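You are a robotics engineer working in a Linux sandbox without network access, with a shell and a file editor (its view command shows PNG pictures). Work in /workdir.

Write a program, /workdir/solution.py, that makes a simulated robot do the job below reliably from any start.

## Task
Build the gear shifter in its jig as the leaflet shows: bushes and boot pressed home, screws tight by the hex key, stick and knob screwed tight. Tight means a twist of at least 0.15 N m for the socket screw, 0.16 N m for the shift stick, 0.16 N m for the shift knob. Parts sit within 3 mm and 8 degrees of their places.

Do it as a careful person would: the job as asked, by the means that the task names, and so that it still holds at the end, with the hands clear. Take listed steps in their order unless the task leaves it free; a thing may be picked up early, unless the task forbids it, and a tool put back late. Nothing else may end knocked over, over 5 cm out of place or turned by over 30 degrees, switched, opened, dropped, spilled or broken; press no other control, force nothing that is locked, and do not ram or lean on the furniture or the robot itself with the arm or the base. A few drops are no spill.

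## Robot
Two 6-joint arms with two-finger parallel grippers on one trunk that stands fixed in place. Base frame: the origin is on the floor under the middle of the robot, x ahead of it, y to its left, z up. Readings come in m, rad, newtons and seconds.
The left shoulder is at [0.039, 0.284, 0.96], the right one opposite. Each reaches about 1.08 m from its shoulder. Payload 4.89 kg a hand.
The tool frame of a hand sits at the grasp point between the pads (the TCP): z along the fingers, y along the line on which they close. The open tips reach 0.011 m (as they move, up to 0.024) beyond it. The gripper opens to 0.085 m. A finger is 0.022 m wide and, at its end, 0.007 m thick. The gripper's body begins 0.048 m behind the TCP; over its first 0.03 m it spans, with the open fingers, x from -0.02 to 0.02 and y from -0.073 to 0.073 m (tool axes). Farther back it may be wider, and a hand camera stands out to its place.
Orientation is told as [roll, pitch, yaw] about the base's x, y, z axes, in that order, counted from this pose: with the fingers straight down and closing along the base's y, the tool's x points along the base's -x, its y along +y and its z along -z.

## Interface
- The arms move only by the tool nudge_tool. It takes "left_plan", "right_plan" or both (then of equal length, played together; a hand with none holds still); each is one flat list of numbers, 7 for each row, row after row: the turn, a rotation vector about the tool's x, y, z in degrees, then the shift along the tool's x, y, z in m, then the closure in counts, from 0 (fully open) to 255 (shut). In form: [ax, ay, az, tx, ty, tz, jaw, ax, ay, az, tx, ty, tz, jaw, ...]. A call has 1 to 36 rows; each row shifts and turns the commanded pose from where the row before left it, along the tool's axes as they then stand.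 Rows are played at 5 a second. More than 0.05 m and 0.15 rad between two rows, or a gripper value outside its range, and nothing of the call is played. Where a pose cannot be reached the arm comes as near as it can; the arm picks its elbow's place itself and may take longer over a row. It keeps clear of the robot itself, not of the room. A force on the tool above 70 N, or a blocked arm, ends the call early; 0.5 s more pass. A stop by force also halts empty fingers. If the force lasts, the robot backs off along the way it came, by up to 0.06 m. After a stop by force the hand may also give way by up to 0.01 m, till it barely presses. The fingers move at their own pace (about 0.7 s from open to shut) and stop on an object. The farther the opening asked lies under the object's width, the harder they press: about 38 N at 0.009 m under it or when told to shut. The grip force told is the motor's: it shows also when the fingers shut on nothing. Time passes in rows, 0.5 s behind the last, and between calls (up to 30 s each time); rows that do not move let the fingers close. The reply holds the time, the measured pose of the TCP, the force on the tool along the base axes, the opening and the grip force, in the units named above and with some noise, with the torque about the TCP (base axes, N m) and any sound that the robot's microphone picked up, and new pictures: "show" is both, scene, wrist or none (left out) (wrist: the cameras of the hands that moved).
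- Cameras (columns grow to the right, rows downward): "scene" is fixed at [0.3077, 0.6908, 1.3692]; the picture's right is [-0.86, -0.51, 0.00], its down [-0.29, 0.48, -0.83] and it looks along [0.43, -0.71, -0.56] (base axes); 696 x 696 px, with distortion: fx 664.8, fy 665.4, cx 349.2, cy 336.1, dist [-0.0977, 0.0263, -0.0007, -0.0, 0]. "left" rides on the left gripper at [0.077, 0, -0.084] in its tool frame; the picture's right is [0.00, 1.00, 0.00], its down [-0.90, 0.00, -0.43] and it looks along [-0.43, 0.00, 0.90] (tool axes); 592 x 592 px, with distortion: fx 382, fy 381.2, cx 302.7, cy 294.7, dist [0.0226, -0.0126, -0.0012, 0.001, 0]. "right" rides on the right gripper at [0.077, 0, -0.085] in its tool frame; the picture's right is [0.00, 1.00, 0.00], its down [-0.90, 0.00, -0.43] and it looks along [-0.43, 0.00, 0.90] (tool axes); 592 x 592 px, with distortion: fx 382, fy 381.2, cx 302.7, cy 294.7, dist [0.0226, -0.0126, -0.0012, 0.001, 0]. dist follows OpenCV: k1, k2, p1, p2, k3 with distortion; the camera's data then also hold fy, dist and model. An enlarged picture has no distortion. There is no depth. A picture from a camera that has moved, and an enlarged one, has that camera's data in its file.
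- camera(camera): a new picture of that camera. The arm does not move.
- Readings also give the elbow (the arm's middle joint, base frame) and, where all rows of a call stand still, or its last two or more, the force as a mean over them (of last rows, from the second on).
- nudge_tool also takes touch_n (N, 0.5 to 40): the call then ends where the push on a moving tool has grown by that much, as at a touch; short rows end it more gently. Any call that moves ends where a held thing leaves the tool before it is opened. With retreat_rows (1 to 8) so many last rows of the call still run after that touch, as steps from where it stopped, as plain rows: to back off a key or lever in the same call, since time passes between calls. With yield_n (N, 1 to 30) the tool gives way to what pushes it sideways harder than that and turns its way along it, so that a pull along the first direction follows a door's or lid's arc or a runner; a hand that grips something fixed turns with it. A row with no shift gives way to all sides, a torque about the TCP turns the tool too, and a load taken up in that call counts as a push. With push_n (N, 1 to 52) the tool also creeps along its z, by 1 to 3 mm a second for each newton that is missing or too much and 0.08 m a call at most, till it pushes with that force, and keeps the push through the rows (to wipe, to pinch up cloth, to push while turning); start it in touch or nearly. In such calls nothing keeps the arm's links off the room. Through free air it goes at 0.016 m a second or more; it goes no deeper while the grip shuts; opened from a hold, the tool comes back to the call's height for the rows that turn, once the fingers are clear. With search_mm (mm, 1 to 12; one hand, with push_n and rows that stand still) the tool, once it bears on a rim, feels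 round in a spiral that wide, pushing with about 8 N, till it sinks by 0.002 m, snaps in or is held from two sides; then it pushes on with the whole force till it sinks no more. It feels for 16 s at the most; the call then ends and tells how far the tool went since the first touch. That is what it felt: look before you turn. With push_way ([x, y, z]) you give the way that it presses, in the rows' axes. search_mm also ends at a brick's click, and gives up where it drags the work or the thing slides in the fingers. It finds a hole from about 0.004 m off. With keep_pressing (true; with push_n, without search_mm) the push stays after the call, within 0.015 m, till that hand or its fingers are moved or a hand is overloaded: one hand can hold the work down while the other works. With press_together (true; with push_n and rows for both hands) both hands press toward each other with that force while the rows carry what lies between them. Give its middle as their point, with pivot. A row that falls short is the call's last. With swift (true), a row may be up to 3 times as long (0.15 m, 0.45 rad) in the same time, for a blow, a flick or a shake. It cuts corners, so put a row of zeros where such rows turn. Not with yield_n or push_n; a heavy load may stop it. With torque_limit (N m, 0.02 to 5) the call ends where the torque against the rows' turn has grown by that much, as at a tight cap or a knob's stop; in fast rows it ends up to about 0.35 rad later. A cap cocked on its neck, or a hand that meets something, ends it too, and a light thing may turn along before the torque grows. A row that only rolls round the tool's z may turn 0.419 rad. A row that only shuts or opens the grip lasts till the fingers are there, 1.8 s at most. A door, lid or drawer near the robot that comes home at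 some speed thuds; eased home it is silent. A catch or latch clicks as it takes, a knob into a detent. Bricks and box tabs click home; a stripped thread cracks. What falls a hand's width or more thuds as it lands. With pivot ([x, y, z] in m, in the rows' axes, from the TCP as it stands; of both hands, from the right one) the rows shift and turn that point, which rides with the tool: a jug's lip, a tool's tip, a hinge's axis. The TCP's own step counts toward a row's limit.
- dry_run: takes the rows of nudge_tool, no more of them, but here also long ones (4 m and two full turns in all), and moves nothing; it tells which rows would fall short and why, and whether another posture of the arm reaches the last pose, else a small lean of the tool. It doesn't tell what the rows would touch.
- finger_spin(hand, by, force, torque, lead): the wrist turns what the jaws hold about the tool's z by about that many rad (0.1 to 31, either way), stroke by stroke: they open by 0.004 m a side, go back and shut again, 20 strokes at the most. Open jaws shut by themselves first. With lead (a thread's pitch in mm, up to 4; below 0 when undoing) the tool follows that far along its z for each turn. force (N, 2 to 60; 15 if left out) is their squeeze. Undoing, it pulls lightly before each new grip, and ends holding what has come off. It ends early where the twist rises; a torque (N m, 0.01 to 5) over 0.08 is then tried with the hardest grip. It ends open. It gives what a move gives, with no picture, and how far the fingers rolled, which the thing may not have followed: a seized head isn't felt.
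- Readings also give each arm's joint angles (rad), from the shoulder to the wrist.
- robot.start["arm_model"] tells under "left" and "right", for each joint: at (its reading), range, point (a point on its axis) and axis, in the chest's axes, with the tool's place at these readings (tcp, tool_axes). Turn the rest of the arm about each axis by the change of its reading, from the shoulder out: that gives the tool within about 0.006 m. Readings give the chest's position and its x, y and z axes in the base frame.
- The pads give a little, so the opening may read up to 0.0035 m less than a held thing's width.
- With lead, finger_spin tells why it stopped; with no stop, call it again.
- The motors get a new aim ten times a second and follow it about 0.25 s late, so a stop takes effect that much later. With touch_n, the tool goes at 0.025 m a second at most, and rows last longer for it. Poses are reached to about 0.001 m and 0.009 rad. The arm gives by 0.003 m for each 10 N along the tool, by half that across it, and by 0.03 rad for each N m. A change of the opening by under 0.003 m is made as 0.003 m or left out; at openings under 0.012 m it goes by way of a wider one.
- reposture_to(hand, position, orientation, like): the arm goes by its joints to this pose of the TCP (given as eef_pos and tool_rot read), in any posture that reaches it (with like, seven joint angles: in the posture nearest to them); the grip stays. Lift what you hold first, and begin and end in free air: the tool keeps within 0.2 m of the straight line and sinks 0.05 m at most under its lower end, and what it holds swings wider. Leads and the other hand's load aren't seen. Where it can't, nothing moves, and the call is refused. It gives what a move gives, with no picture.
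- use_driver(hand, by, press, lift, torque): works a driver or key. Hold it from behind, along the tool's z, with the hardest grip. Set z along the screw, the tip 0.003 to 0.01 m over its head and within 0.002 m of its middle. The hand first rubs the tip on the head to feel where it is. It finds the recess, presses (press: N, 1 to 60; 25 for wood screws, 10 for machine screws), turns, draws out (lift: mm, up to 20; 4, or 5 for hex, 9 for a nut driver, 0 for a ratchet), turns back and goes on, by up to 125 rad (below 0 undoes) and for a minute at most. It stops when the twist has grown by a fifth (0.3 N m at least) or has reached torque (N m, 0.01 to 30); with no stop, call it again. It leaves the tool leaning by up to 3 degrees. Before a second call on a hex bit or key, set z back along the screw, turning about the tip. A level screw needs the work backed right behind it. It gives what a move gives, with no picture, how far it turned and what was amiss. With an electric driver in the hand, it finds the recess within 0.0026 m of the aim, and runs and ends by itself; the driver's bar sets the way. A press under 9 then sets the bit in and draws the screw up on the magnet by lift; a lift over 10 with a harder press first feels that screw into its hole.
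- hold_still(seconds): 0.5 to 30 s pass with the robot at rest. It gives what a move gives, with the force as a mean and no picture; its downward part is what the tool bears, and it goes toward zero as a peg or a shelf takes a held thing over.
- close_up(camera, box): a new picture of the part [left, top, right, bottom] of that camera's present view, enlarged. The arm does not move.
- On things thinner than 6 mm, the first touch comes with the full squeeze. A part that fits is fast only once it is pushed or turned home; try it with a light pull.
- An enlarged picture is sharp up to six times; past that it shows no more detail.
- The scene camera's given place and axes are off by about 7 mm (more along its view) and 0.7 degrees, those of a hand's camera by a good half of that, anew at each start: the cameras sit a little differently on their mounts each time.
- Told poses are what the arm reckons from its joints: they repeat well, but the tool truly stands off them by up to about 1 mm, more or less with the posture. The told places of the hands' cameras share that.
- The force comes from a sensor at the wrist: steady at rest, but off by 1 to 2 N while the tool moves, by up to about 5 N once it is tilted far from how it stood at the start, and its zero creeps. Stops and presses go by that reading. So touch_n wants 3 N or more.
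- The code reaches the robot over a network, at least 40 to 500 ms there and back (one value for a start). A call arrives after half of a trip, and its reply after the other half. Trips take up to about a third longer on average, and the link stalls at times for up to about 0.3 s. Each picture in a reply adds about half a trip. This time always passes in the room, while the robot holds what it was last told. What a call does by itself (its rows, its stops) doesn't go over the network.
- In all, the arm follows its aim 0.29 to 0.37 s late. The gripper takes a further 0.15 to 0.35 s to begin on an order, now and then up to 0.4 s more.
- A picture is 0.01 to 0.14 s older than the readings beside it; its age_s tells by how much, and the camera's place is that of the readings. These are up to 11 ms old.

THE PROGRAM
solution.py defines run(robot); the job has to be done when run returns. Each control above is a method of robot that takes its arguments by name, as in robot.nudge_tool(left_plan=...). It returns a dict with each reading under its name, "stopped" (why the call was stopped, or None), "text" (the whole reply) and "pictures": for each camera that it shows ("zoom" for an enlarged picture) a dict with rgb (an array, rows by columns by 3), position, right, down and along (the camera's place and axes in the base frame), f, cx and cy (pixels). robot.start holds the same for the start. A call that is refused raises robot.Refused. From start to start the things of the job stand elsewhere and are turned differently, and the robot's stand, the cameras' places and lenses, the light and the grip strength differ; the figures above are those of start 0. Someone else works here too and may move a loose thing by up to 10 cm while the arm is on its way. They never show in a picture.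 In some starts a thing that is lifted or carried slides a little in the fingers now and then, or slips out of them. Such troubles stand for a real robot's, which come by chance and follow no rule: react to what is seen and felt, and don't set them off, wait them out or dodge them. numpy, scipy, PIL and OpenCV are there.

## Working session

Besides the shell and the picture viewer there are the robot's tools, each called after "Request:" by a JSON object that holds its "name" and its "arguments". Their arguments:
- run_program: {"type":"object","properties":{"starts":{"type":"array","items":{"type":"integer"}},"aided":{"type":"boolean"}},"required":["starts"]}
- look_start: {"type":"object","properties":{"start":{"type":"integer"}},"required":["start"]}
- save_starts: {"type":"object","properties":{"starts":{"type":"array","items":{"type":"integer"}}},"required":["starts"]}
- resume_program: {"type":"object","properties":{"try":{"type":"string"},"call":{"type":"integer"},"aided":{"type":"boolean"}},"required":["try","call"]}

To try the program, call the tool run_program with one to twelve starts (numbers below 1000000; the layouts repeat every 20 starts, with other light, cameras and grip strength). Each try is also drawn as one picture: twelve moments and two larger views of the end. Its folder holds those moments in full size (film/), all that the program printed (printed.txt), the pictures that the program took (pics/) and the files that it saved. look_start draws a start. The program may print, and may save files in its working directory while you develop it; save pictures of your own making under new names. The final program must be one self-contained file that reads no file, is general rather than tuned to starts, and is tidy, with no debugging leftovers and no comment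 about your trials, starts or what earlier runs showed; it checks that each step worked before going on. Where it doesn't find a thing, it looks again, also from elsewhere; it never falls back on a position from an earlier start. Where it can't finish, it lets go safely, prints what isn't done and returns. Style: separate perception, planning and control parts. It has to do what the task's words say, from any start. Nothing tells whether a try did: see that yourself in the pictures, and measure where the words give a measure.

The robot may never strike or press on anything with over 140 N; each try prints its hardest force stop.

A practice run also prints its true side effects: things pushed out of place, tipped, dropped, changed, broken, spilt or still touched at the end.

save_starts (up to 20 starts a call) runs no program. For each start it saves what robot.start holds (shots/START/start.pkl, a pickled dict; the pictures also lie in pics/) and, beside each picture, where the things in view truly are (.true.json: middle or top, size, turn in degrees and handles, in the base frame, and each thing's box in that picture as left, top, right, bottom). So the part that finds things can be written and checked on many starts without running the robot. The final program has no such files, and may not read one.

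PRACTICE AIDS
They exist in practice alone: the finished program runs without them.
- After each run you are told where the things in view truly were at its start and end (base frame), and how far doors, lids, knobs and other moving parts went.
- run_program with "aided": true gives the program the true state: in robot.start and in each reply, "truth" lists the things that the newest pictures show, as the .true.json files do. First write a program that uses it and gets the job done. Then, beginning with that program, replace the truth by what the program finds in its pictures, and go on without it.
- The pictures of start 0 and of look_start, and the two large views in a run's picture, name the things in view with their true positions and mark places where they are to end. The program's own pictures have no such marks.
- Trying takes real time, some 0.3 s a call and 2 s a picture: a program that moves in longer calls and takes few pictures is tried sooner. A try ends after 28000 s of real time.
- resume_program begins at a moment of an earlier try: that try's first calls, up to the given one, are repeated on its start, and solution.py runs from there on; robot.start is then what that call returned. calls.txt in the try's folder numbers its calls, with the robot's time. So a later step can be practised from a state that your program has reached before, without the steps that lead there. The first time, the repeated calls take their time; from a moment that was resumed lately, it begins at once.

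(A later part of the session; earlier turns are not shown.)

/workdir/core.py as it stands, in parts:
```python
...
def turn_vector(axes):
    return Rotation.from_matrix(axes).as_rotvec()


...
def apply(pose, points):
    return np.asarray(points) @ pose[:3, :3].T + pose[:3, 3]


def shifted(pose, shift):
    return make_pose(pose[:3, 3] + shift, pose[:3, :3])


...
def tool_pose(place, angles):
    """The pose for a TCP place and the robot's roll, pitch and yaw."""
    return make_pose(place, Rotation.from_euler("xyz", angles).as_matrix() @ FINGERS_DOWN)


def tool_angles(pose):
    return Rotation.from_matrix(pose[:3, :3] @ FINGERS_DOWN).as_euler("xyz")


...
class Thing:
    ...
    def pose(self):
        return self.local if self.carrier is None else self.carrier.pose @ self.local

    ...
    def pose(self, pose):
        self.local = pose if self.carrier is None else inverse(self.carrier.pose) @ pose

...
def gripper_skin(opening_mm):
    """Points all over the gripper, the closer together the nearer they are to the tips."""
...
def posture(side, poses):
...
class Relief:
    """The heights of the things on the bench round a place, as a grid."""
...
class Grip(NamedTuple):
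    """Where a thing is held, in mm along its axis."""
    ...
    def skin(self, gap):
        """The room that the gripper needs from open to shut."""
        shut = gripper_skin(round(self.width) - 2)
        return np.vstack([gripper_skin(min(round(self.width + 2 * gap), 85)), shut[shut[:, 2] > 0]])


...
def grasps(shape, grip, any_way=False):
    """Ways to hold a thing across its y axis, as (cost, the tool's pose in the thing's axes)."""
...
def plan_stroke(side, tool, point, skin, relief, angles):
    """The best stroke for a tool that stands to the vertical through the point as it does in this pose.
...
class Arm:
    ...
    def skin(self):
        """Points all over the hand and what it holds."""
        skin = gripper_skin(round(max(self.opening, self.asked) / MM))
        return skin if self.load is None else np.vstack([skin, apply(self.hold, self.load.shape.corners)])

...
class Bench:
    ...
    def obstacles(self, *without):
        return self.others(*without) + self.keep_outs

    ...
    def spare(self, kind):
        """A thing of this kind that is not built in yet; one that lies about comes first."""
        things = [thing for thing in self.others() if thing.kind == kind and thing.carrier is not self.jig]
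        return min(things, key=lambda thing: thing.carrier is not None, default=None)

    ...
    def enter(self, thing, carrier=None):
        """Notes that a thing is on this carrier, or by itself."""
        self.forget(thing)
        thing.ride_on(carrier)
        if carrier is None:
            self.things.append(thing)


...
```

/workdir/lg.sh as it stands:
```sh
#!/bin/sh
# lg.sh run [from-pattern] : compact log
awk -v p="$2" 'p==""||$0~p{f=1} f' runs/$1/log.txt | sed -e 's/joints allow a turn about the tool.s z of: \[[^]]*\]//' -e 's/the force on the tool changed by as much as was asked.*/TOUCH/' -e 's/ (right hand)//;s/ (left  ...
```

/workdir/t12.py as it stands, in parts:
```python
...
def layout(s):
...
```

View /workdir/view/a.png

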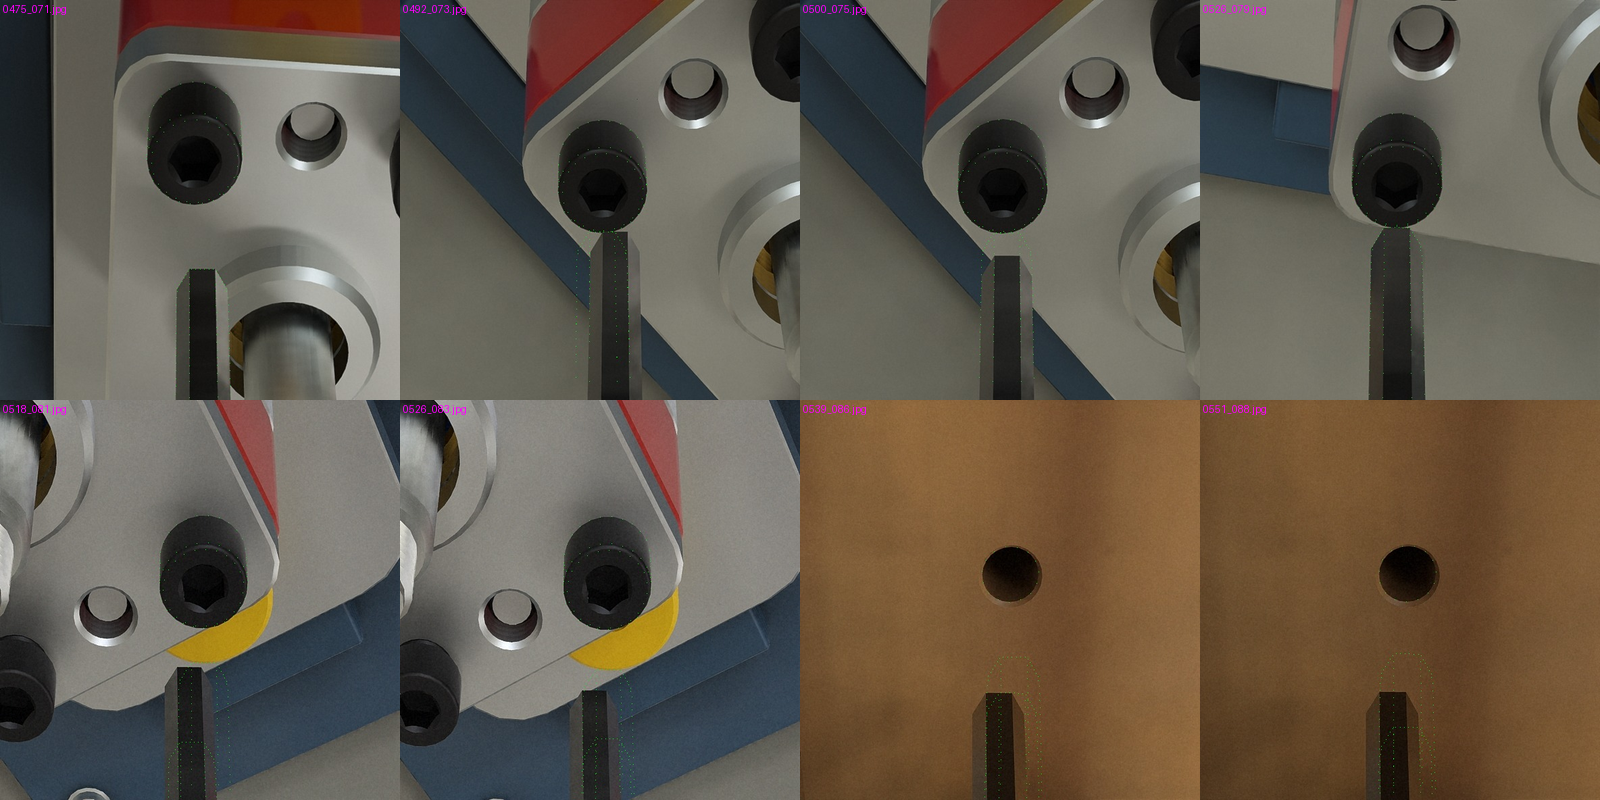

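```bash
cd /workdir && cat t12.py; cat ed.py; cat build.sh; cat solution.py; ls shots | head -30 | tr '\n' ' '
```

```text
# offline planner check on all layouts
from dv import *
import sys
def layout(s):
    fn=f'/tmp/layout{s}.pkl'
    if not os.path.exists(fn):
        T=truth(s); st=pickle.load(open(f'shots/{s}/start.pkl','rb'))
        views=[View(st['pictures'][c],Optics()) for c in('left','right')]
        L=detect_leaflet(views); out=[('leaflet',L.pose)] if L else []
        sv=[View(st['pictures']['scene'],Optics())]
        f=sorted(detect(views,'jig',[])+detect(sv,'jig',[]),key=lambda x:-x[0]); out.append(('jig',f[0][1].pose))
        a=np.array(T['ring'][0]['centre']); b=np.array(T['stick'][0]['centre'])
        d=b-a; yaw=np.arctan2(d[1],d[0])-np.arctan2(108,-85)
        P=upright((0,0,0),yaw); P[:3,3]=a-apply(P,np.array([12.5,-48,0])*MM); P[2,3]=BENCH_HEIGHT+0.034
        out.append(('holder',P))
        for k in LOOSE_KINDS:
            t=T[k][0]; c=np.array(t['centre'])
            if t.get('tilt',0)>30:
                R=turn(UP*np.radians(t.get('yaw',t.get('turn',0))))@turn([0,np.radians(t['tilt']),0]); out.append((k,make_pose(c-R@SHAPES[k].middle,R))); print(t)
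            else: out.append((k,upright((c[0],c[1],BENCH_HEIGHT),np.radians(t.get('yaw',t.get('turn',0))))))
        pickle.dump(out,open(fn,'wb'))
    b=Bench()
    for k,p in pickle.load(open(fn,'rb')):
        t=new_thing(k,p); b.enter(t)
        if k in('jig','holder'): setattr(b,k,t)
    return b
if __name__=='__main__':
  for s in map(int,sys.argv[1:]):
    b=layout(s); out=[]; t0=time.time()
    for st in STEPS:
        if st.kind=='boot':
            key=b.spare('key'); p=plan_key_grasp(key,[t for t in b.jig.riders if t.kind=='screw'],b.obstacles(key))
            out.append('KEY '+(('%s%.1f %s'%(p.side[0],p.cost,np.degrees(tool_angles(inverse(key.pose)@p.pick)).round()[1:])) if p else 'NONE'))
        th=b.spare(st.kind); goal=b.jig.pose@st.seat
        p=plan_transfer(th,st.goals(b.jig),st.rise,b.obstacles(th))
        if not p or p.cost>3.6: out.append(st.kind[:3]+' '+(('%s%.1f w%d'%(p.side[0],p.cost,p.grip.width)) if p else 'NONE'))
        if not p:
            b0=layout(s); t0_=b0.spare(st.kind); r=plan_relay(t0_,b0.obstacles(t0_)); out.append('[early relay %s]'%(r is not None))
        th.pose=goal; b.enter(th,b.jig)
        if st.kind in('stick','knob'):
            q=plan_twirl(th,GRIPS[st.kind][0],b.obstacles(th)); out.append('(%s)'%(('%s%d'%(q[0][0],q[1].angle/DEG)) if q else 'NONE'))
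        if st.kind in('bush','ring','boot'):
            q=[plan_press(sd,th.top,0 if st.kind=='bush' else 17*MM,b.obstacles(th)) for sd in SHOULDERS]; out.append(st.kind[:2]+'(%d)'%sum(x is not None for x in q))
    print(s,'%.0fs'%(time.time()-t0),b.jig.pose[:2,3].round(2),' '.join(out),flush=True)
def sub(path, old, new):
    path='src/'+path; s=open(path).read(); assert s.count(old)==1, (s.count(old), old[:70]); open(path,'w').write(s.replace(old,new))
def span(path, start, end, new):
    path='src/'+path; s=open(path).read(); assert s.count(start)==1, (s.count(start), start); a=s.index(start); b=s.index(end,a+1) if end else len(s)
    open(path,'w').write(s[:a]+new+s[b:])
G,S,P,L,K,J='10_geometry.py','20_shapes.py','30_perception.py','40_planning.py','50_control.py','60_job.py'
#!/bin/sh
cd /workdir; cat src/*.py > core.py; python3 -m py_compile core.py
import sys, os; sys.path.insert(0,'/workdir')
import dev, core as C, traceback
def run(robot):
    try:
        C.run(dev.start(robot))
    except Exception:
        traceback.print_exc(file=sys.stdout)
0 1 10 11 12 13 14 15 16 17 18 19 2 3 4 5 6 7 8 9 
```

```bash
cd /workdir && cat > t30.py <<'E'
# sensor bias model from logs: free-air rest readings
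import re,sys,numpy as np
import core as C
np.set_printoptions(precision=3,suppress=True,linewidth=200)
for run in sys.argv[1:]:
    L=open(f'runs/{run}/log.txt').read().split('\n'); D={'L':[],'R':[]}
    for i,l in enumerate(L):
        m=re.match(r'\s+#(\d+) t([\d.]+) (\w) (\d+)r j(\d+) (.*?)-> \[(.*?)\] \[(.*?)\] F\[(.*?)\] T\[(.*?)\] o([\d.]+) g(\d+) ?(.*)',l)
        if m and not m[6].strip() and not m[13].strip() and int(m[4])>8 and 'close_up' in L[i+1]:
            f=lambda s:np.array(s.split(),float)
            D[m[3]].append((float(m[2]),C.tool_pose((0,0,0),np.radians(f(m[8])))[:3,:3],f(m[9]),f(m[10]),int(m[12])))
    for s,d in D.items():
        if len(d)<15: continue
        t=np.array([x[0] for x in d]); R=np.array([x[1] for x in d]); F=np.array([x[2] for x in d]); T=np.array([x[3] for x in d])
        Fl=np.einsum('nji,nj->ni',R,F); Tl=np.einsum('nji,nj->ni',R,T); g=R[:,2,:]  # up in tool axes
        out=[]
        for name,X in (('const',np.ones((len(t),1))),('g',np.c_[np.ones(len(t)),g]),('g+t',np.c_[np.ones(len(t)),g,t/1000])):
            r=[]
            for Y in (Fl,Tl):
                A=np.linalg.solve(X.T@X+1e-4*np.eye(X.shape[1]),X.T@Y); e=Y-X@A; r.append(np.median(np.abs(e),0)*1.48)
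                if name=='g+t': out.append(A)
            print(run,s,len(t),name,'F',r[0],'T',r[1])
        print(np.c_[out[0],out[1]])
E
python3 t30.py 020_start26 020_start34 020_start33 | head -70
```

```text
020_start26 L 24 const F [0.527 0.438 0.765] T [0.065 0.094 0.01 ]
020_start26 L 24 g F [0.584 0.399 0.624] T [0.062 0.08  0.011]
020_start26 L 24 g+t F [0.526 0.407 0.547] T [0.067 0.087 0.01 ]
[[  3.016  -1.292   4.011   0.075   0.021  -0.11 ]
 [  1.548  -1.493   0.316  -0.188  -0.069  -0.014]
 [ -0.415  27.024 -79.618   4.177  -1.976   0.193]
 [  3.33   -1.43    4.885   0.065   0.02   -0.119]
 [  2.157  -0.711   3.064  -0.097  -0.123  -0.003]]
020_start26 R 111 const F [1.024 0.574 1.067] T [0.079 0.16  0.035]
020_start26 R 111 g F [0.802 0.425 0.942] T [0.061 0.088 0.018]
020_start26 R 111 g+t F [0.607 0.435 0.448] T [0.061 0.087 0.017]
[[ -9.35    4.885   5.431   0.913   1.612   0.511]
 [ -0.389   1.143   0.067   0.239   0.027   0.029]
 [ -2.798 -13.806 -15.407  -2.063   0.098  -0.472]
 [ -9.598   4.703   5.524   0.885   1.66    0.521]
 [  0.285   0.198  -0.6     0.026  -0.025   0.005]]
020_start34 L 37 const F [0.284 0.305 0.282] T [0.044 0.039 0.016]
020_start34 L 37 g F [0.259 0.333 0.321] T [0.041 0.031 0.012]
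020_start34 L 37 g+t F [0.209 0.246 0.292] T [0.035 0.025 0.012]
[[-1.855 -1.643  6.661 -0.315  0.054  0.204]
 [-1.355 -0.855  3.389 -0.162  0.107  0.026]
 [ 8.736  4.726 -6.016  0.202 -0.869  0.009]
 [-1.908 -1.787  6.923 -0.336  0.064  0.21 ]
 [ 0.305 -0.729  1.339 -0.109 -0.053  0.042]]
020_start34 R 45 const F [0.552 0.603 0.461] T [0.079 0.07  0.02 ]
020_start34 R 45 g F [0.507 0.484 0.554] T [0.058 0.08  0.02 ]
020_start34 R 45 g+t F [0.453 0.398 0.542] T [0.06  0.067 0.019]
[[  7.228   0.822  -2.526  -0.032  -0.738  -0.001]
 [  0.318   1.419  -0.929   0.179  -0.061  -0.006]
 [ 15.074  43.382 -15.766   6.133  -1.275  -0.469]
 [  8.079   1.385  -1.026   0.019  -0.813   0.035]
 [  1.522   0.689   0.309   0.074  -0.15    0.008]]
020_start33 L 38 const F [0.89  0.948 0.718] T [0.14  0.132 0.021]
020_start33 L 38 g F [0.739 0.869 0.607] T [0.138 0.123 0.015]
020_start33 L 38 g+t F [0.678 0.703 0.622] T [0.101 0.123 0.013]
[[-2.44  -4.414  3.55  -0.621 -0.002  0.121]
 [-0.535 -1.423  0.933 -0.184  0.004  0.017]
 [ 5.387 -0.026  6.954  0.025 -0.718 -0.023]
 [-2.628 -4.362  3.493 -0.606  0.03   0.115]
 [ 0.125  0.43  -0.382  0.077 -0.01   0.006]]
020_start33 R 87 const F [0.502 0.232 0.584] T [0.038 0.082 0.012]
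020_start33 R 87 g F [0.296 0.296 0.362] T [0.038 0.045 0.013]
020_start33 R 87 g+t F [0.309 0.3   0.263] T [0.038 0.044 0.011]
[[  3.722  -2.843   0.459  -0.468  -0.579  -0.079]
 [  2.356  -1.604  -1.362  -0.267  -0.374   0.018]
 [ 16.798  10.879 -11.458   0.822  -3.169  -0.144]
 [  3.681  -2.924   0.93   -0.469  -0.573  -0.072]
 [  0.113   0.015   0.5     0.01   -0.012   0.014]]
```

```bash
cd /workdir && W=140 ./lg.sh 020_start26 "#387 " | grep -v "fit \|close_up" | head -31 | sed 's/ j237//; s/ o18.* g[0-9]*//' | cut -c1-125
```

```text
 #387 t936.5 R 5r -> [857.9 44.5 993.8] [0.2 -36. -33.2] F[-0.8 -0.9 -1.5] T[0.07 -0.13 0.14] 
 #388 t941.5 R 20r -> [863.9 34.1 993.7] [-0.3 -35.8 90.3] F[-0.3 1.3 0.4] T[-0.29 0.02 -0.09] 
 #390 t944.5 R 7r -> [864.1 34.6 976.9] [-0.3 -35.8 90.3] F[-0.3 1.1 0.1] T[-0.23 0.03 -0.09] 
 #391 t945.8 R 2r -> [863.3 33.6 977. ] [-0.3 -35.8 90.3] F[-0.4 1. 0.1] T[-0.21 0.03 -0.1 ] 
 #392 t947.1 R 2r -> [863. 35.1 976.5] [-0.3 -35.8 90.3] F[-0.6 1.2 0. ] T[-0.22 -0.01 -0.12] 
 #393 t948.4 R 2r -> [863.8 34.6 977.5] [-0.3 -35.8 90.3] F[-0.6 1.4 -0.1] T[-0.25 -0.01 -0.14] 
 #394 t951.2 R 10r {'touch_n': 3.5} -> [863.4 35.1 970.4] [-0.2 -35.9 90.2] F[-0.5 1.6 1.2] T[-0.22 0.07 -0.09] stopped in ro
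 > set_key depth 4.2 lean -35.9
 #395 t954.1 R 17r {'push_n': 4.4, 'torque_limit': 0.15, way} -> [858.3 36.5 969.9] [0.5 -36.1 29.8] F[-0.7 -1. 1.3] T[-0.05 
 #396 t955.9 R 4r -> [858.4 37.5 970. ] [0.5 -36. 25.8] F[-0.2 -0.4 -0.1] T[0.02 0. -0.02] 
 #397 t957.7 R 4r -> [858.3 37.6 970. ] [0.6 -36. 21.7] F[-0.5 -0.5 -0.3] T[0.1 -0.02 0.02] 
 #398 t959.5 R 4r -> [857.7 37.9 969.8] [0.5 -36. 17.8] F[-1.5 0.5 -0.4] T[0.14 0.13 -0.01] 
 #399 t961.3 R 4r -> [857.4 38.1 969.8] [0.7 -36.1 13.6] F[-1.5 0.5 -0.3] T[0.19 0.18 0.05] 
 #400 t963.0 R 4r -> [857.5 39. 969.8] [0.4 -36. 9.8] F[-2. -1.1 -0.4] T[0.11 0.27 0.1 ] 
 #401 t964.7 R 4r -> [857.2 39.4 969.8] [0.4 -36. 5.9] F[-1.1 -0.1 -0.7] T[0.23 0.16 0.1 ] 
 #402 t966.4 R 4r -> [857.2 39.6 969.6] [0.6 -35.9 1.6] F[-1.4 -0.4 -0.4] T[0.27 0.14 0.13] 
 #403 t968.1 R 4r -> [856.7 40.1 969.5] [0.5 -36.1 -2.1] F[-1.6 -0.1 -0.6] T[0.25 0.12 0.13] 
 #404 t969.8 R 4r -> [857.1 40.1 969.5] [0.8 -35.9 -6.3] F[-2.8 0.5 -0.1] T[0.34 0.24 0.12] 
 #405 t971.5 R 4r -> [857.3 40.5 969.7] [0.7 -35.8 -10.4] F[-2.4 0.5 -1. ] T[0.3 0.19 0.13] 
 #406 t973.2 R 4r -> [857. 40.9 969.8] [0.8 -35.9 -14.4] F[-1.4 -0.3 -2.9] T[0.3 0.14 0.14] 
 #407 t974.9 R 4r -> [857.3 41.2 970.1] [0.8 -35.8 -18.5] F[-2.9 -0.4 -1.9] T[0.33 0.2 0.21] 
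 #408 t976.6 R 4r -> [857.1 41.7 970.1] [0.8 -35.9 -22.3] F[-1.6 -0.3 -1. ] T[0.26 0.07 0.16] 
 #409 t978.3 R 4r -> [857.3 42.3 970.1] [0.8 -35.9 -26.6] F[-2.6 -0.6 -0.4] T[0.36 0.16 0.21] 
 #410 t980.0 R 4r -> [857.5 43.1 970. ] [0.6 -35.9 -30.4] F[-2.1 -0.6 -0.3] T[0.18 0.04 0.16] 
 #411 t981.8 R 4r -> [858. 43.2 970. ] [0.6 -35.7 -34.3] F[-3. 0.6 -1.2] T[0.31 0.14 0.19] 
 #412 t983.5 R 4r -> [857.7 43.4 969.9] [0.8 -35.9 -38.5] F[-2.3 -0.4 -0.9] T[0.28 -0.02 0.23] 
 #413 t984.8 R 2r -> [857.8 43.1 969.9] [0.8 -35.8 -37. ] F[-2.7 -0.2 -1.5] T[0.33 0.07 0.21] 
 > strain 0.22
 > run_down screw turned 60 left 4.6
 #414 t986.7 R 5r -> [858.5 43.2 993. ] [0.9 -36.3 -37. ] F[-0.6 -1.2 -1.7] T[0.1 -0.13 0.16] 
 #415 t992.1 R 22r -> [863.7 33.6 993.6] [-0.5 -35.9 86.8] F[-0.2 0.9 -0.3] T[-0.15 0.05 -0.1 ] 
```

```bash
cd /workdir && cat > t31.py <<'E'
import re,sys,numpy as np
import core as C
np.set_printoptions(precision=2,suppress=True,linewidth=200)
def data(run,side,lo=0,hi=1e9):
    L=open(f'runs/{run}/log.txt').read().split('\n'); d=[]
    for i,l in enumerate(L):
        m=re.match(r'\s+#(\d+) t([\d.]+) (\w) (\d+)r j(\d+) (.*?)-> \[(.*?)\] \[(.*?)\] F\[(.*?)\] T\[(.*?)\] o([\d.]+) g(\d+) ?(.*)',l)
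        if m and m[3]==side and lo<int(m[1])<hi and not m[6].strip() and not m[13].strip() and (int(m[4])>8 or 'run_down' in L[i-1]):
            f=lambda s:np.array(s.split(),float)
            d.append((float(m[2]),C.tool_pose(f(m[7])/1000,np.radians(f(m[8]))),f(m[9]),f(m[10])))
    return [np.array([x[k] for x in d]) for k in range(4)]
for run,side,hi in (('020_start26','R',1100),('020_start33','R',3000),('020_start35','R',3000),('020_start35','L',3000),('020_start38','L',700),('020_start38','R',700),('020_start32','R',500)):
    t,P,F,T=data(run,side,0,hi)
    if len(t)<60: continue
    R=P[:,:3,:3]; w=C.posture('left' if side=='L' else 'right',P).wrist_turn; one=np.ones((len(t),1))
    rv=np.array([C.turn_vector(r@C.FINGERS_DOWN) for r in R])
    print(run,side,len(t))
    for name,X in (('g',R[:,2,:]),('z',R[:,:,2]),('R',R.reshape(-1,9)),('w',w[:,None]),('g+w',np.c_[R[:,2,:],w]),('g+z',np.c_[R[:,2,:],R[:,:,2]]),('rv',rv)):
        X=np.c_[one,X,t/1000]; s='  %-4s'%name
        for frame in ('base','tool'):
            for Y in (F,T):
                if frame=='tool': Y=np.einsum('nji,nj->ni',R,Y)
                A=np.linalg.solve(X.T@X+1e-4*np.eye(X.shape[1]),X.T@Y); e=Y-X@A
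                if frame=='tool': e=np.einsum('nij,nj->ni',R,e)
                r=np.median(np.abs(e),0)*1.48; s+=' %s %s'%(frame[0],r if r.max()>0.2 else (r*1000).round().astype(int))
        print(s)
E
python3 t31.py
```

```text
020_start26 R 105
  g    b [0.34 1.06 0.77] b [171  61 136] t [1.   0.68 0.73] t [112 105 131]
  z    b [0.33 0.35 0.4 ] b [47 39 31] t [0.49 0.4  0.46] t [49 46 27]
  R    b [0.33 0.36 0.41] b [41 33 26] t [0.4  0.35 0.46] t [48 39 21]
  w    b [0.33 0.44 0.55] b [63 49 58] t [0.64 0.59 0.54] t [83 79 53]
  g+w  b [0.36 0.4  0.5 ] b [57 50 56] t [0.5  0.38 0.46] t [59 56 42]
  g+z  b [0.31 0.35 0.44] b [49 35 26] t [0.46 0.38 0.46] t [50 40 24]
  rv   b [0.37 0.34 0.45] b [49 44 34] t [0.56 0.39 0.45] t [54 64 27]
020_start33 R 152
  g    b [0.33 0.53 0.84] b [58 39 18] t [0.38 0.48 0.84] t [66 64 18]
  z    b [0.24 0.26 0.34] b [39 36 18] t [0.27 0.27 0.35] t [36 37 17]
  R    b [0.25 0.25 0.33] b [38 35 17] t [0.27 0.27 0.32] t [36 37 16]
  w    b [0.25 0.27 0.54] b [41 38 18] t [0.27 0.3  0.58] t [40 43 17]
  g+w  b [0.24 0.29 0.38] b [39 37 18] t [0.29 0.28 0.38] t [38 43 17]
  g+z  b [0.24 0.27 0.34] b [35 35 17] t [0.27 0.25 0.33] t [33 38 17]
  rv   b [0.24 0.26 0.34] b [36 38 18] t [0.29 0.28 0.35] t [40 42 17]
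020_start38 R 139
  g    b [0.43 1.58 0.78] b [174  67  29] t [0.59 0.69 0.8 ] t [63 69 26]
  z    b [0.43 0.45 0.46] b [58 64 28] t [0.45 0.48 0.45] t [59 61 28]
  R    b [0.42 0.45 0.44] b [62 59 31] t [0.4  0.44 0.43] t [62 59 29]
  w    b [0.48 0.64 0.67] b [75 64 40] t [0.57 0.6  0.58] t [59 66 38]
  g+w  b [0.43 0.57 0.48] b [74 62 28] t [0.47 0.45 0.47] t [60 61 31]
  g+z  b [0.43 0.42 0.42] b [55 68 28] t [0.47 0.43 0.42] t [59 61 29]
  rv   b [0.45 0.43 0.48] b [65 63 34] t [0.5  0.44 0.48] t [62 59 30]
020_start32 R 84
  g    b [0.37 0.55 0.56] b [72 54 38] t [0.93 0.97 0.57] t [130 137  39]
  z    b [0.33 0.29 0.44] b [48 51 33] t [0.62 0.68 0.47] t [82 73 29]
  R    b [0.31 0.29 0.37] b [42 49 27] t [0.46 0.54 0.37] t [66 60 22]
  w    b [0.4  0.64 0.55] b [80 58 41] t [0.75 0.85 0.61] t [102 100  37]
  g+w  b [0.38 0.55 0.45] b [78 45 41] t [0.74 0.84 0.44] t [116  91  39]
  g+z  b [0.33 0.3  0.44] b [46 44 36] t [0.59 0.66 0.47] t [82 75 28]
  rv   b [0.37 0.56 0.49] b [73 56 44] t [0.65 0.86 0.49] t [105  87  34]
```

```bash
cd /workdir && cat > t32.py <<'E'
from t12 import *
grip=Grip(13,(45,52.5),(45,46.5,48,50))
for s in map(int,sys.argv[1:]):
    b=layout(s); out=[]; t0=time.time()
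    for st in STEPS[:14]:
        th=b.spare(st.kind); th.pose=b.jig.pose@st.seat; b.enter(th,b.jig)
        if st.kind=='screw':
            th.pose=shifted(th.pose,-4.7*MM*UP)
            relief=Relief(b.obstacles(th),th.middle); plans=[]
            for gap in (3.5,):
              for side in SHOULDERS:
                for cost,g in grasps(th.shape,grip):
                    k=plan_stroke(side,th.pose@g,th.middle,grip.skin(gap),relief,HAND_STROKES)
                    plans.append((k.cost+cost,side,k,g))
            c,side,k,g=min(plans,key=lambda p:p[0])
            low=(apply(g,gripper_skin(12))[:,2].min())/MM
            out.append('%s%3d c%.1f lean%3.0f low%.0f'%(side[0],k.angle/DEG,c,np.degrees(tool_angles(k.start)[1]),low))
    print(s,'%.0fs'%(time.time()-t0),b.jig.pose[:2,3].round(2),' | '.join(out),flush=True)
E
python3 t32.py 0 1 2 3 4 5 6 7 8 9 10 11 12 13 14 15 16 17 18 19 2>&1 | grep -v "^{"
```

```text
0 2s [0.84 0.07] l 90 c6.4 lean-18 low45 | l119 c6.8 lean-18 low48 | l180 c7.5 lean-12 low46 | r119 c7.2 lean-42 low45
1 3s [0.82 0.02] l 90 c6.4 lean-18 low45 | l150 c7.2 lean-12 low50 | l150 c7.3 lean-12 low50 | l119 c6.9 lean-18 low48
2 3s [ 0.83 -0.04] l 90 c6.3 lean-18 low45 | r150 c7.2 lean-12 low50 | r150 c7.1 lean-12 low50 | r180 c7.1 lean 12 low50
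3 2s [0.91 0.  ] r 59 c10.4 lean-42 low45 | l 90 c7.0 lean-18 low45 | r119 c7.9 lean-48 low46 | l 59 c11.0 lean-42 low45
4 3s [0.87 0.03] l 90 c6.4 lean-18 low45 | l119 c8.4 lean-18 low50 | l150 c8.4 lean -6 low48 | r 90 c7.5 lean-18 low45
5 3s [0.83 0.06] l150 c7.1 lean-12 low50 | l 90 c6.4 lean-18 low45 | l119 c6.9 lean-18 low48 | l150 c7.0 lean-12 low50
6 2s [0.89 0.01] r119 c8.9 lean-18 low46 | l 90 c7.0 lean-18 low45 | r 90 c7.7 lean-18 low45 | l 90 c9.9 lean-30 low45
7 3s [0.83 0.06] l150 c7.1 lean-12 low50 | l 90 c6.4 lean-18 low45 | l150 c7.2 lean-12 low50 | l150 c7.1 lean-12 low50
8 3s [ 0.84 -0.04] l 90 c6.4 lean-18 low45 | r150 c7.3 lean -6 low45 | r150 c7.4 lean-18 low50 | r 90 c7.2 lean-12 low48
9 3s [ 0.83 -0.03] r150 c7.3 lean -6 low45 | l 90 c6.4 lean-18 low45 | r180 c7.1 lean 12 low50 | r150 c7.4 lean-18 low50
10 2s [ 0.89 -0.04] l 90 c7.0 lean-18 low45 | r 90 c8.9 lean-18 low50 | r 90 c9.3 lean-18 low50 | r 90 c7.4 lean-18 low45
11 3s [0.81 0.07] l 90 c6.4 lean-18 low45 | l150 c7.1 lean-12 low50 | l150 c7.0 lean-12 low50 | r150 c7.0 lean-42 low45
12 2s [0.88 0.01] r119 c8.8 lean-18 low46 | l 90 c6.9 lean-18 low45 | r119 c7.2 lean-42 low45 | l 90 c8.0 lean-36 low45
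13 3s [0.82 0.02] l 90 c6.4 lean-18 low45 | l150 c6.7 lean-18 low48 | l150 c7.3 lean-12 low50 | r150 c7.1 lean-42 low45
14 3s [0.82 0.11] l 90 c6.4 lean-18 low45 | l150 c7.1 lean-12 low50 | l150 c7.0 lean-12 low50 | l150 c7.0 lean-12 low50
15 3s [0.84 0.03] l150 c7.5 lean-18 low50 | l 90 c6.4 lean-18 low45 | r 90 c7.3 lean-18 low45 | l119 c7.7 lean-12 low50
16 2s [ 0.86 -0.04] l 90 c6.8 lean-18 low45 | r180 c7.5 lean-12 low46 | r119 c7.9 lean-18 low50 | r119 c7.3 lean-42 low45
17 3s [0.84 0.02] l 90 c7.3 lean-12 low46 | l 90 c6.4 lean-18 low45 | l119 c7.0 lean-18 low48 | l119 c7.7 lean-12 low50
18 2s [0.9 0. ] r 59 c10.4 lean-42 low45 | l 90 c7.0 lean-18 low45 | r 90 c7.8 lean-12 low48 | l 59 c10.8 lean-42 low45
19 3s [0.8  0.07] r180 c5.2 lean-18 low45 | l180 c5.8 lean  6 low48 | l180 c5.9 lean 18 low48 | l180 c6.1 lean-18 low48
```

```bash
cd /workdir && for s in 30 35 38; do echo == $s; n=$(grep -n "steps farther" runs/020_start$s/log.txt | head -1 | cut -d: -f1); sed -n "$((n-14)),$((n))p" runs/020_start$s/log.txt | grep -v "~~\|\^\^" | sed 's/  */ /g' | cut -c1-200 | tail -11; done; grep -n "no free way" -B14 runs/020_start30/log.txt | grep -v "~~\|\^\^" | sed 's/  */ /g' | cut -c1-180 | head -12
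```

```text
== 30
 #1281 t2658.2 R 4r j237 -> [875.6 -40.8 922.4] [ 0.3 -24.1 0.1] F[ 0.6 -0.7 -1.7] T[ 0.09 -0.04 0.11] o18.0 g32 
 #1282 t2659.7 R 4r j237 -> [875.6 -40.7 922.4] [ 0.3 -24.1 -3.6] F[ 0.2 -0.4 -2.2] T[ 0.05 -0.15 0.07] o18.0 g33 
 #1283 t2660.8 R 2r j237 -> [875.6 -40.8 922.4] [ 0.3 -24.1 -2. ] F[ 0.2 0.2 -2.2] T[-0.03 -0.13 0.01] o18.0 g33 
 > strain 0.11
 #1284 t2662.2 R 2r j171 -> [875.6 -40.8 922.4] [ 0.3 -24.1 -2. ] F[ 0. -0.2 -2.1] T[ 0.01 -0.16 0.04] o27.5 g0 
 > run_down stick turned 43 left 5.8
 File "/workdir/core.py", line 1592, in play
 self.send(rows[first:first + 36], **options)
 File "/workdir/core.py", line 1580, in send
 raise Trouble(f"a move of the {self.side} arm was refused: {refusal}") from refusal
core.Trouble: a move of the right arm was refused: row 1 steps farther than a row can; nothing moved
== 35
 #858 t2099.0 L 4r j148 -> [828. 12.3 961.3] [ 0.1 -18. -36.4] F[-0.3 -1.8 0.2] T[ 0.25 -0.06 0.1 ] o47.5 g43 stops so far: 1
 #859 t2100.6 L 4r j148 -> [828.2 12.4 961.3] [ 0.1 -18. -40.4] F[-0.3 -2.2 0.2] T[ 0.3 -0.05 0.11] o47.5 g43 stops so far: 1
 #860 t2101.8 L 2r j148 -> [828.1 12.4 961.3] [ 0.1 -18. -39. ] F[-0.6 -2.1 0.1] T[ 0.29 -0.08 0.07] o47.5 g42 stops so far: 1
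 > strain 0.11
 #861 t2103.5 L 2r j84 -> [828.1 12.4 961.3] [ 0.1 -18. -38.9] F[-0.5 -2.3 0. ] T[ 0.29 -0.08 0.08] o57.2 g0 stops so far: 1
 > run_down knob turned 51 left 8.8
 File "/workdir/core.py", line 1592, in play
 self.send(rows[first:first + 36], **options)
 File "/workdir/core.py", line 1580, in send
 raise Trouble(f"a move of the {self.side} arm was refused: {refusal}") from refusal
core.Trouble: a move of the left arm was refused: row 1 steps farther than a row can; nothing moved
== 38
 #997 t2171.7 R 31r j237 -> [ 904.9 -311.7 1087.7] [ -1.7 -11.2 92.4] F[-1.5 -1.1 -1.1] T[ 0.18 -0.22 -0.03] o18.1 g34 right hand out of reach, approached as far as the arm can: row 8 (row 8: joint 3 
 #998 t2174.7 R 36r j237 {'touch_n': 3.5} -> [ 911.4 -312.2 1085.2] [ -2.8 -11.3 92.6] F[-1.1 -1.1 -1.2] T[ 0.18 -0.18 0.01] o18.1 g34 right hand out of reach, approached as far as the arm can: row 11
 #999 t2181.5 R 36r j237 {'touch_n': 3.5} -> [ 924.1 -315.8 1075.9] [ -4.3 -11.5 92.6] F[-1. -1.5 -1.2] T[ 0.24 -0.16 0. ] o18.1 g35 right hand out of reach, approached as far as the arm can: row 30 (
 #1000 t2183.3 R 23r j237 {'touch_n': 3.5} -> [ 926.8 -316.6 1073.5] [ -4.6 -11.5 92.6] F[-1.3 -1.3 -1.3] T[ 0.21 -0.19 0. ] o18.1 g34 right hand out of reach, approached as far as the arm can: row 5 
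 #1001 t2186.3 R 8r j237 -> [ 878.8 -309.7 1093.4] [ -0.9 -11.3 91.8] F[-1.2 -1.7 -1.4] T[ 0.26 -0.19 -0.02] o18.1 g34 
 #1002 close_up right
 fit key 0.13 (885.0 -317.6 791.5 | 1.0 0.5 -90.1) moved [-1.23 0.57 0.08]
 fit key 0.14 (884.9 -287.6 795.2 | 0.9 13.6 -90.2) moved [ 0.04 12.16 1.85]
 fit bore 0.57 (992.3 -328.2 742.3 | -0.1 -0.0 -89.1) moved [ 0.07 -0.11 -0. ]
 #1003 t2189.6 R 31r j237 -> [ 905.2 -312.4 1087.9] [ -1.7 -11.2 91.9] F[-1.5 -1. -0.6] T[ 0.15 -0.23 -0.01] o18.1 g35 right hand out of reach, approached as far as the arm can: row 9 (row 9: joint 3 
tightening the screws: a move of the right arm was refused: row 1 steps farther than a row can; nothing moved
1940- fit jig 0.53 (879.9 -39.7 781.6 | 0.1 -0.1 -90.3) moved [-1.36 -1.36 1.27]
1941- #1260 t2618.2 R 2r j237 -> [878. -39.9 933.5] [ -0.7 -11.2 19.6] F[ 0.2 0.5 -1.6] T[-0.08 -0.01 0. ] o17.7 g33 
1942- #1261 t2620.4 R 7r j237 {'touch_n': 8} -> [878. -39.8 921.2] [ -0.7 -11.2 19.6] F[-0.2 0.5 3.5] T[-0.11 0.07 0.02] o17.7 g32 
1943- > lower stick -0.1
1944- #1262 t2622.7 R 8r j237 {'push_n': 2.8, 'torque_limit': 0.12, 'push_way': [0.19487236999390217, 0.011864582039807663, 0.9807568460663324]} -> [878.5 -38.6 921.1] [ -0.5 -11.5
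1945- #1263 t2624.2 R 2r j178 -> [878.6 -38.7 919.1] [ -0.7 -11. -40.5] F[ 0.2 -0.5 -1.1] T[ 0.04 -0.03 0.03] o25.7 g0 
1946- #1264 t2626.0 R 5r j178 -> [878.5 -38.7 948.4] [ -0.7 -11. -40.5] F[ 0.4 -0.2 -1.4] T[ 0.01 -0.01 0. ] o25.7 g0 
1947- #1265 close_up right
1948- > fit_height stick 0.0 score 0.47
1950- File "/workdir/core.py", line 1648, in move
1951- return self.play(plan_route(self.side, self.pose, goal, self.skin(), self.bench.obstacles(self.load), step), rest)
1953- File "/workdir/core.py", line 1334, in plan_route
```

```bash
cd /workdir && sed -n 1,22p t22.py; cat dv.py; ls runs/020_start34/pics | sed -n '200,204p'; grep -n "close_up" runs/020_start34/calls.txt | sed -n '70,72p'
```

```text
from dv import *
def load(path):
    job,n,extra=pickle.load(open(path,'rb'))
    for t in job.bench.obstacles(): t.shape=C.SHAPES[t.kind]
    for a in job.arms.values():
        if not hasattr(a,'optics'): a.optics=Optics(); a.optics.correction=a.correction
    return job
def V(job,run,*ns,side=None):
    out=[]
    for n in ns:
        f=glob.glob(f'runs/{run}/pics/{n:03d}_*.png')[0]
        sd=side or ('left' if 'left' in f else 'right')
        out.append(View(pic(f),job.arms[sd].optics))
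    return out
if __name__=='__main__':
    imgs=[]
    for run in ('014_start3','014_start7','014_start18'):
        job=load(f'runs/{run}/survey.pkl'); lv=job.bench.spare('lever'); print(fmt(lv.pose))
        for f in sorted(glob.glob(f'runs/{run}/pics/0[01][1-9]_[lr]*.png')): V(job,run,int(f.split('/')[-1][:3]))[0].hues
        zs=sorted(glob.glob(f'runs/{run}/pics/*zoom.png'))[10:13]; ns=[int(z.split('/')[-1][:3]) for z in zs]
        sd=[l.split()[-1] for l in open(f'runs/{run}/log.txt') if 'close_up' in l][10]
        views=V(job,run,*ns,side=sd); t0=time.time()
"""dev helpers for offline work"""
import json, pickle, glob, os, time
import numpy as np, cv2
from PIL import Image
import core as C
from core import *
def pic(path):
    path=path[:-4] if path.endswith('.png') else path
    d=json.load(open(path+'.json'))
    d={k:(np.array(v) if isinstance(v,list) else v) for k,v in d.items()}
    d['rgb']=np.array(Image.open(path+'.png').convert('RGB'))
    return d
def draw(view,things,others=(),k=1,col=(0,255,0),img=None):
    if img is None: img=cv2.resize(view.rgb,None,fx=k,fy=k,interpolation=cv2.INTER_CUBIC)
    fam=[t for x in things for t in x.family() if t.kind!='leaflet']
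    if fam:
        p,_=visible_edges(view,fam,others)
        for u,v in (view.project(p)+0.5)*k-0.5:
            if 0<=u<img.shape[1]-1 and 0<=v<img.shape[0]-1: img[int(round(v)),int(round(u))]=col
    return img
def sheet(imgs,cols,out='view/a.png'):
    h=max(i.shape[0] for i in imgs); w=max(i.shape[1] for i in imgs)
    rows=(len(imgs)+cols-1)//cols
    S=np.zeros((rows*h,cols*w,3),np.uint8)
    for n,i in enumerate(imgs): S[n//cols*h:n//cols*h+i.shape[0],n%cols*w:n%cols*w+i.shape[1]]=i
    Image.fromarray(S).save(out)
def fmt(pose):
    r=Rotation.from_matrix(pose[:3,:3]).as_euler('xyz',degrees=True)
    return '(%.1f %.1f %.1f | %.1f %.1f %.1f)'%(*(pose[:3,3]*1000),*r)
NAMES={'ball lever':'lever','blue pivot cap':'cap','brass thrust ring':'ring','dowel pin':'pin','dust boot':'boot','red collar':'collar','retainer plate':'plate','shift stick':'stick','socket screw':'screw','white pivot cup':'cup','yellow mount bush':'bush','shift knob':'knob'}
def truth(s):
    seen={}
    for c in ('scene','left','right'):
        for t in json.load(open(f'shots/{s}/pics/000_{c}.true.json'))['things']:
            seen[(t['name'],tuple(t['centre']))]=t
    out={}
    for t in seen.values(): out.setdefault(NAMES.get(t['name'],t['name']),[]).append(t)
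    return out
414_zoom.png
421_zoom.json
421_zoom.png
427_zoom.json
427_zoom.png
316:316 781.9 s close_up
325:325 799.0 s close_up
329:329 805.8 s close_up
```

```bash
cd /workdir && wc -l src/*.py
```

```text
    96 src/10_geometry.py
   365 src/20_shapes.py
   561 src/30_perception.py
   432 src/40_planning.py
   236 src/50_control.py
   699 src/60_job.py
  2389 total
```

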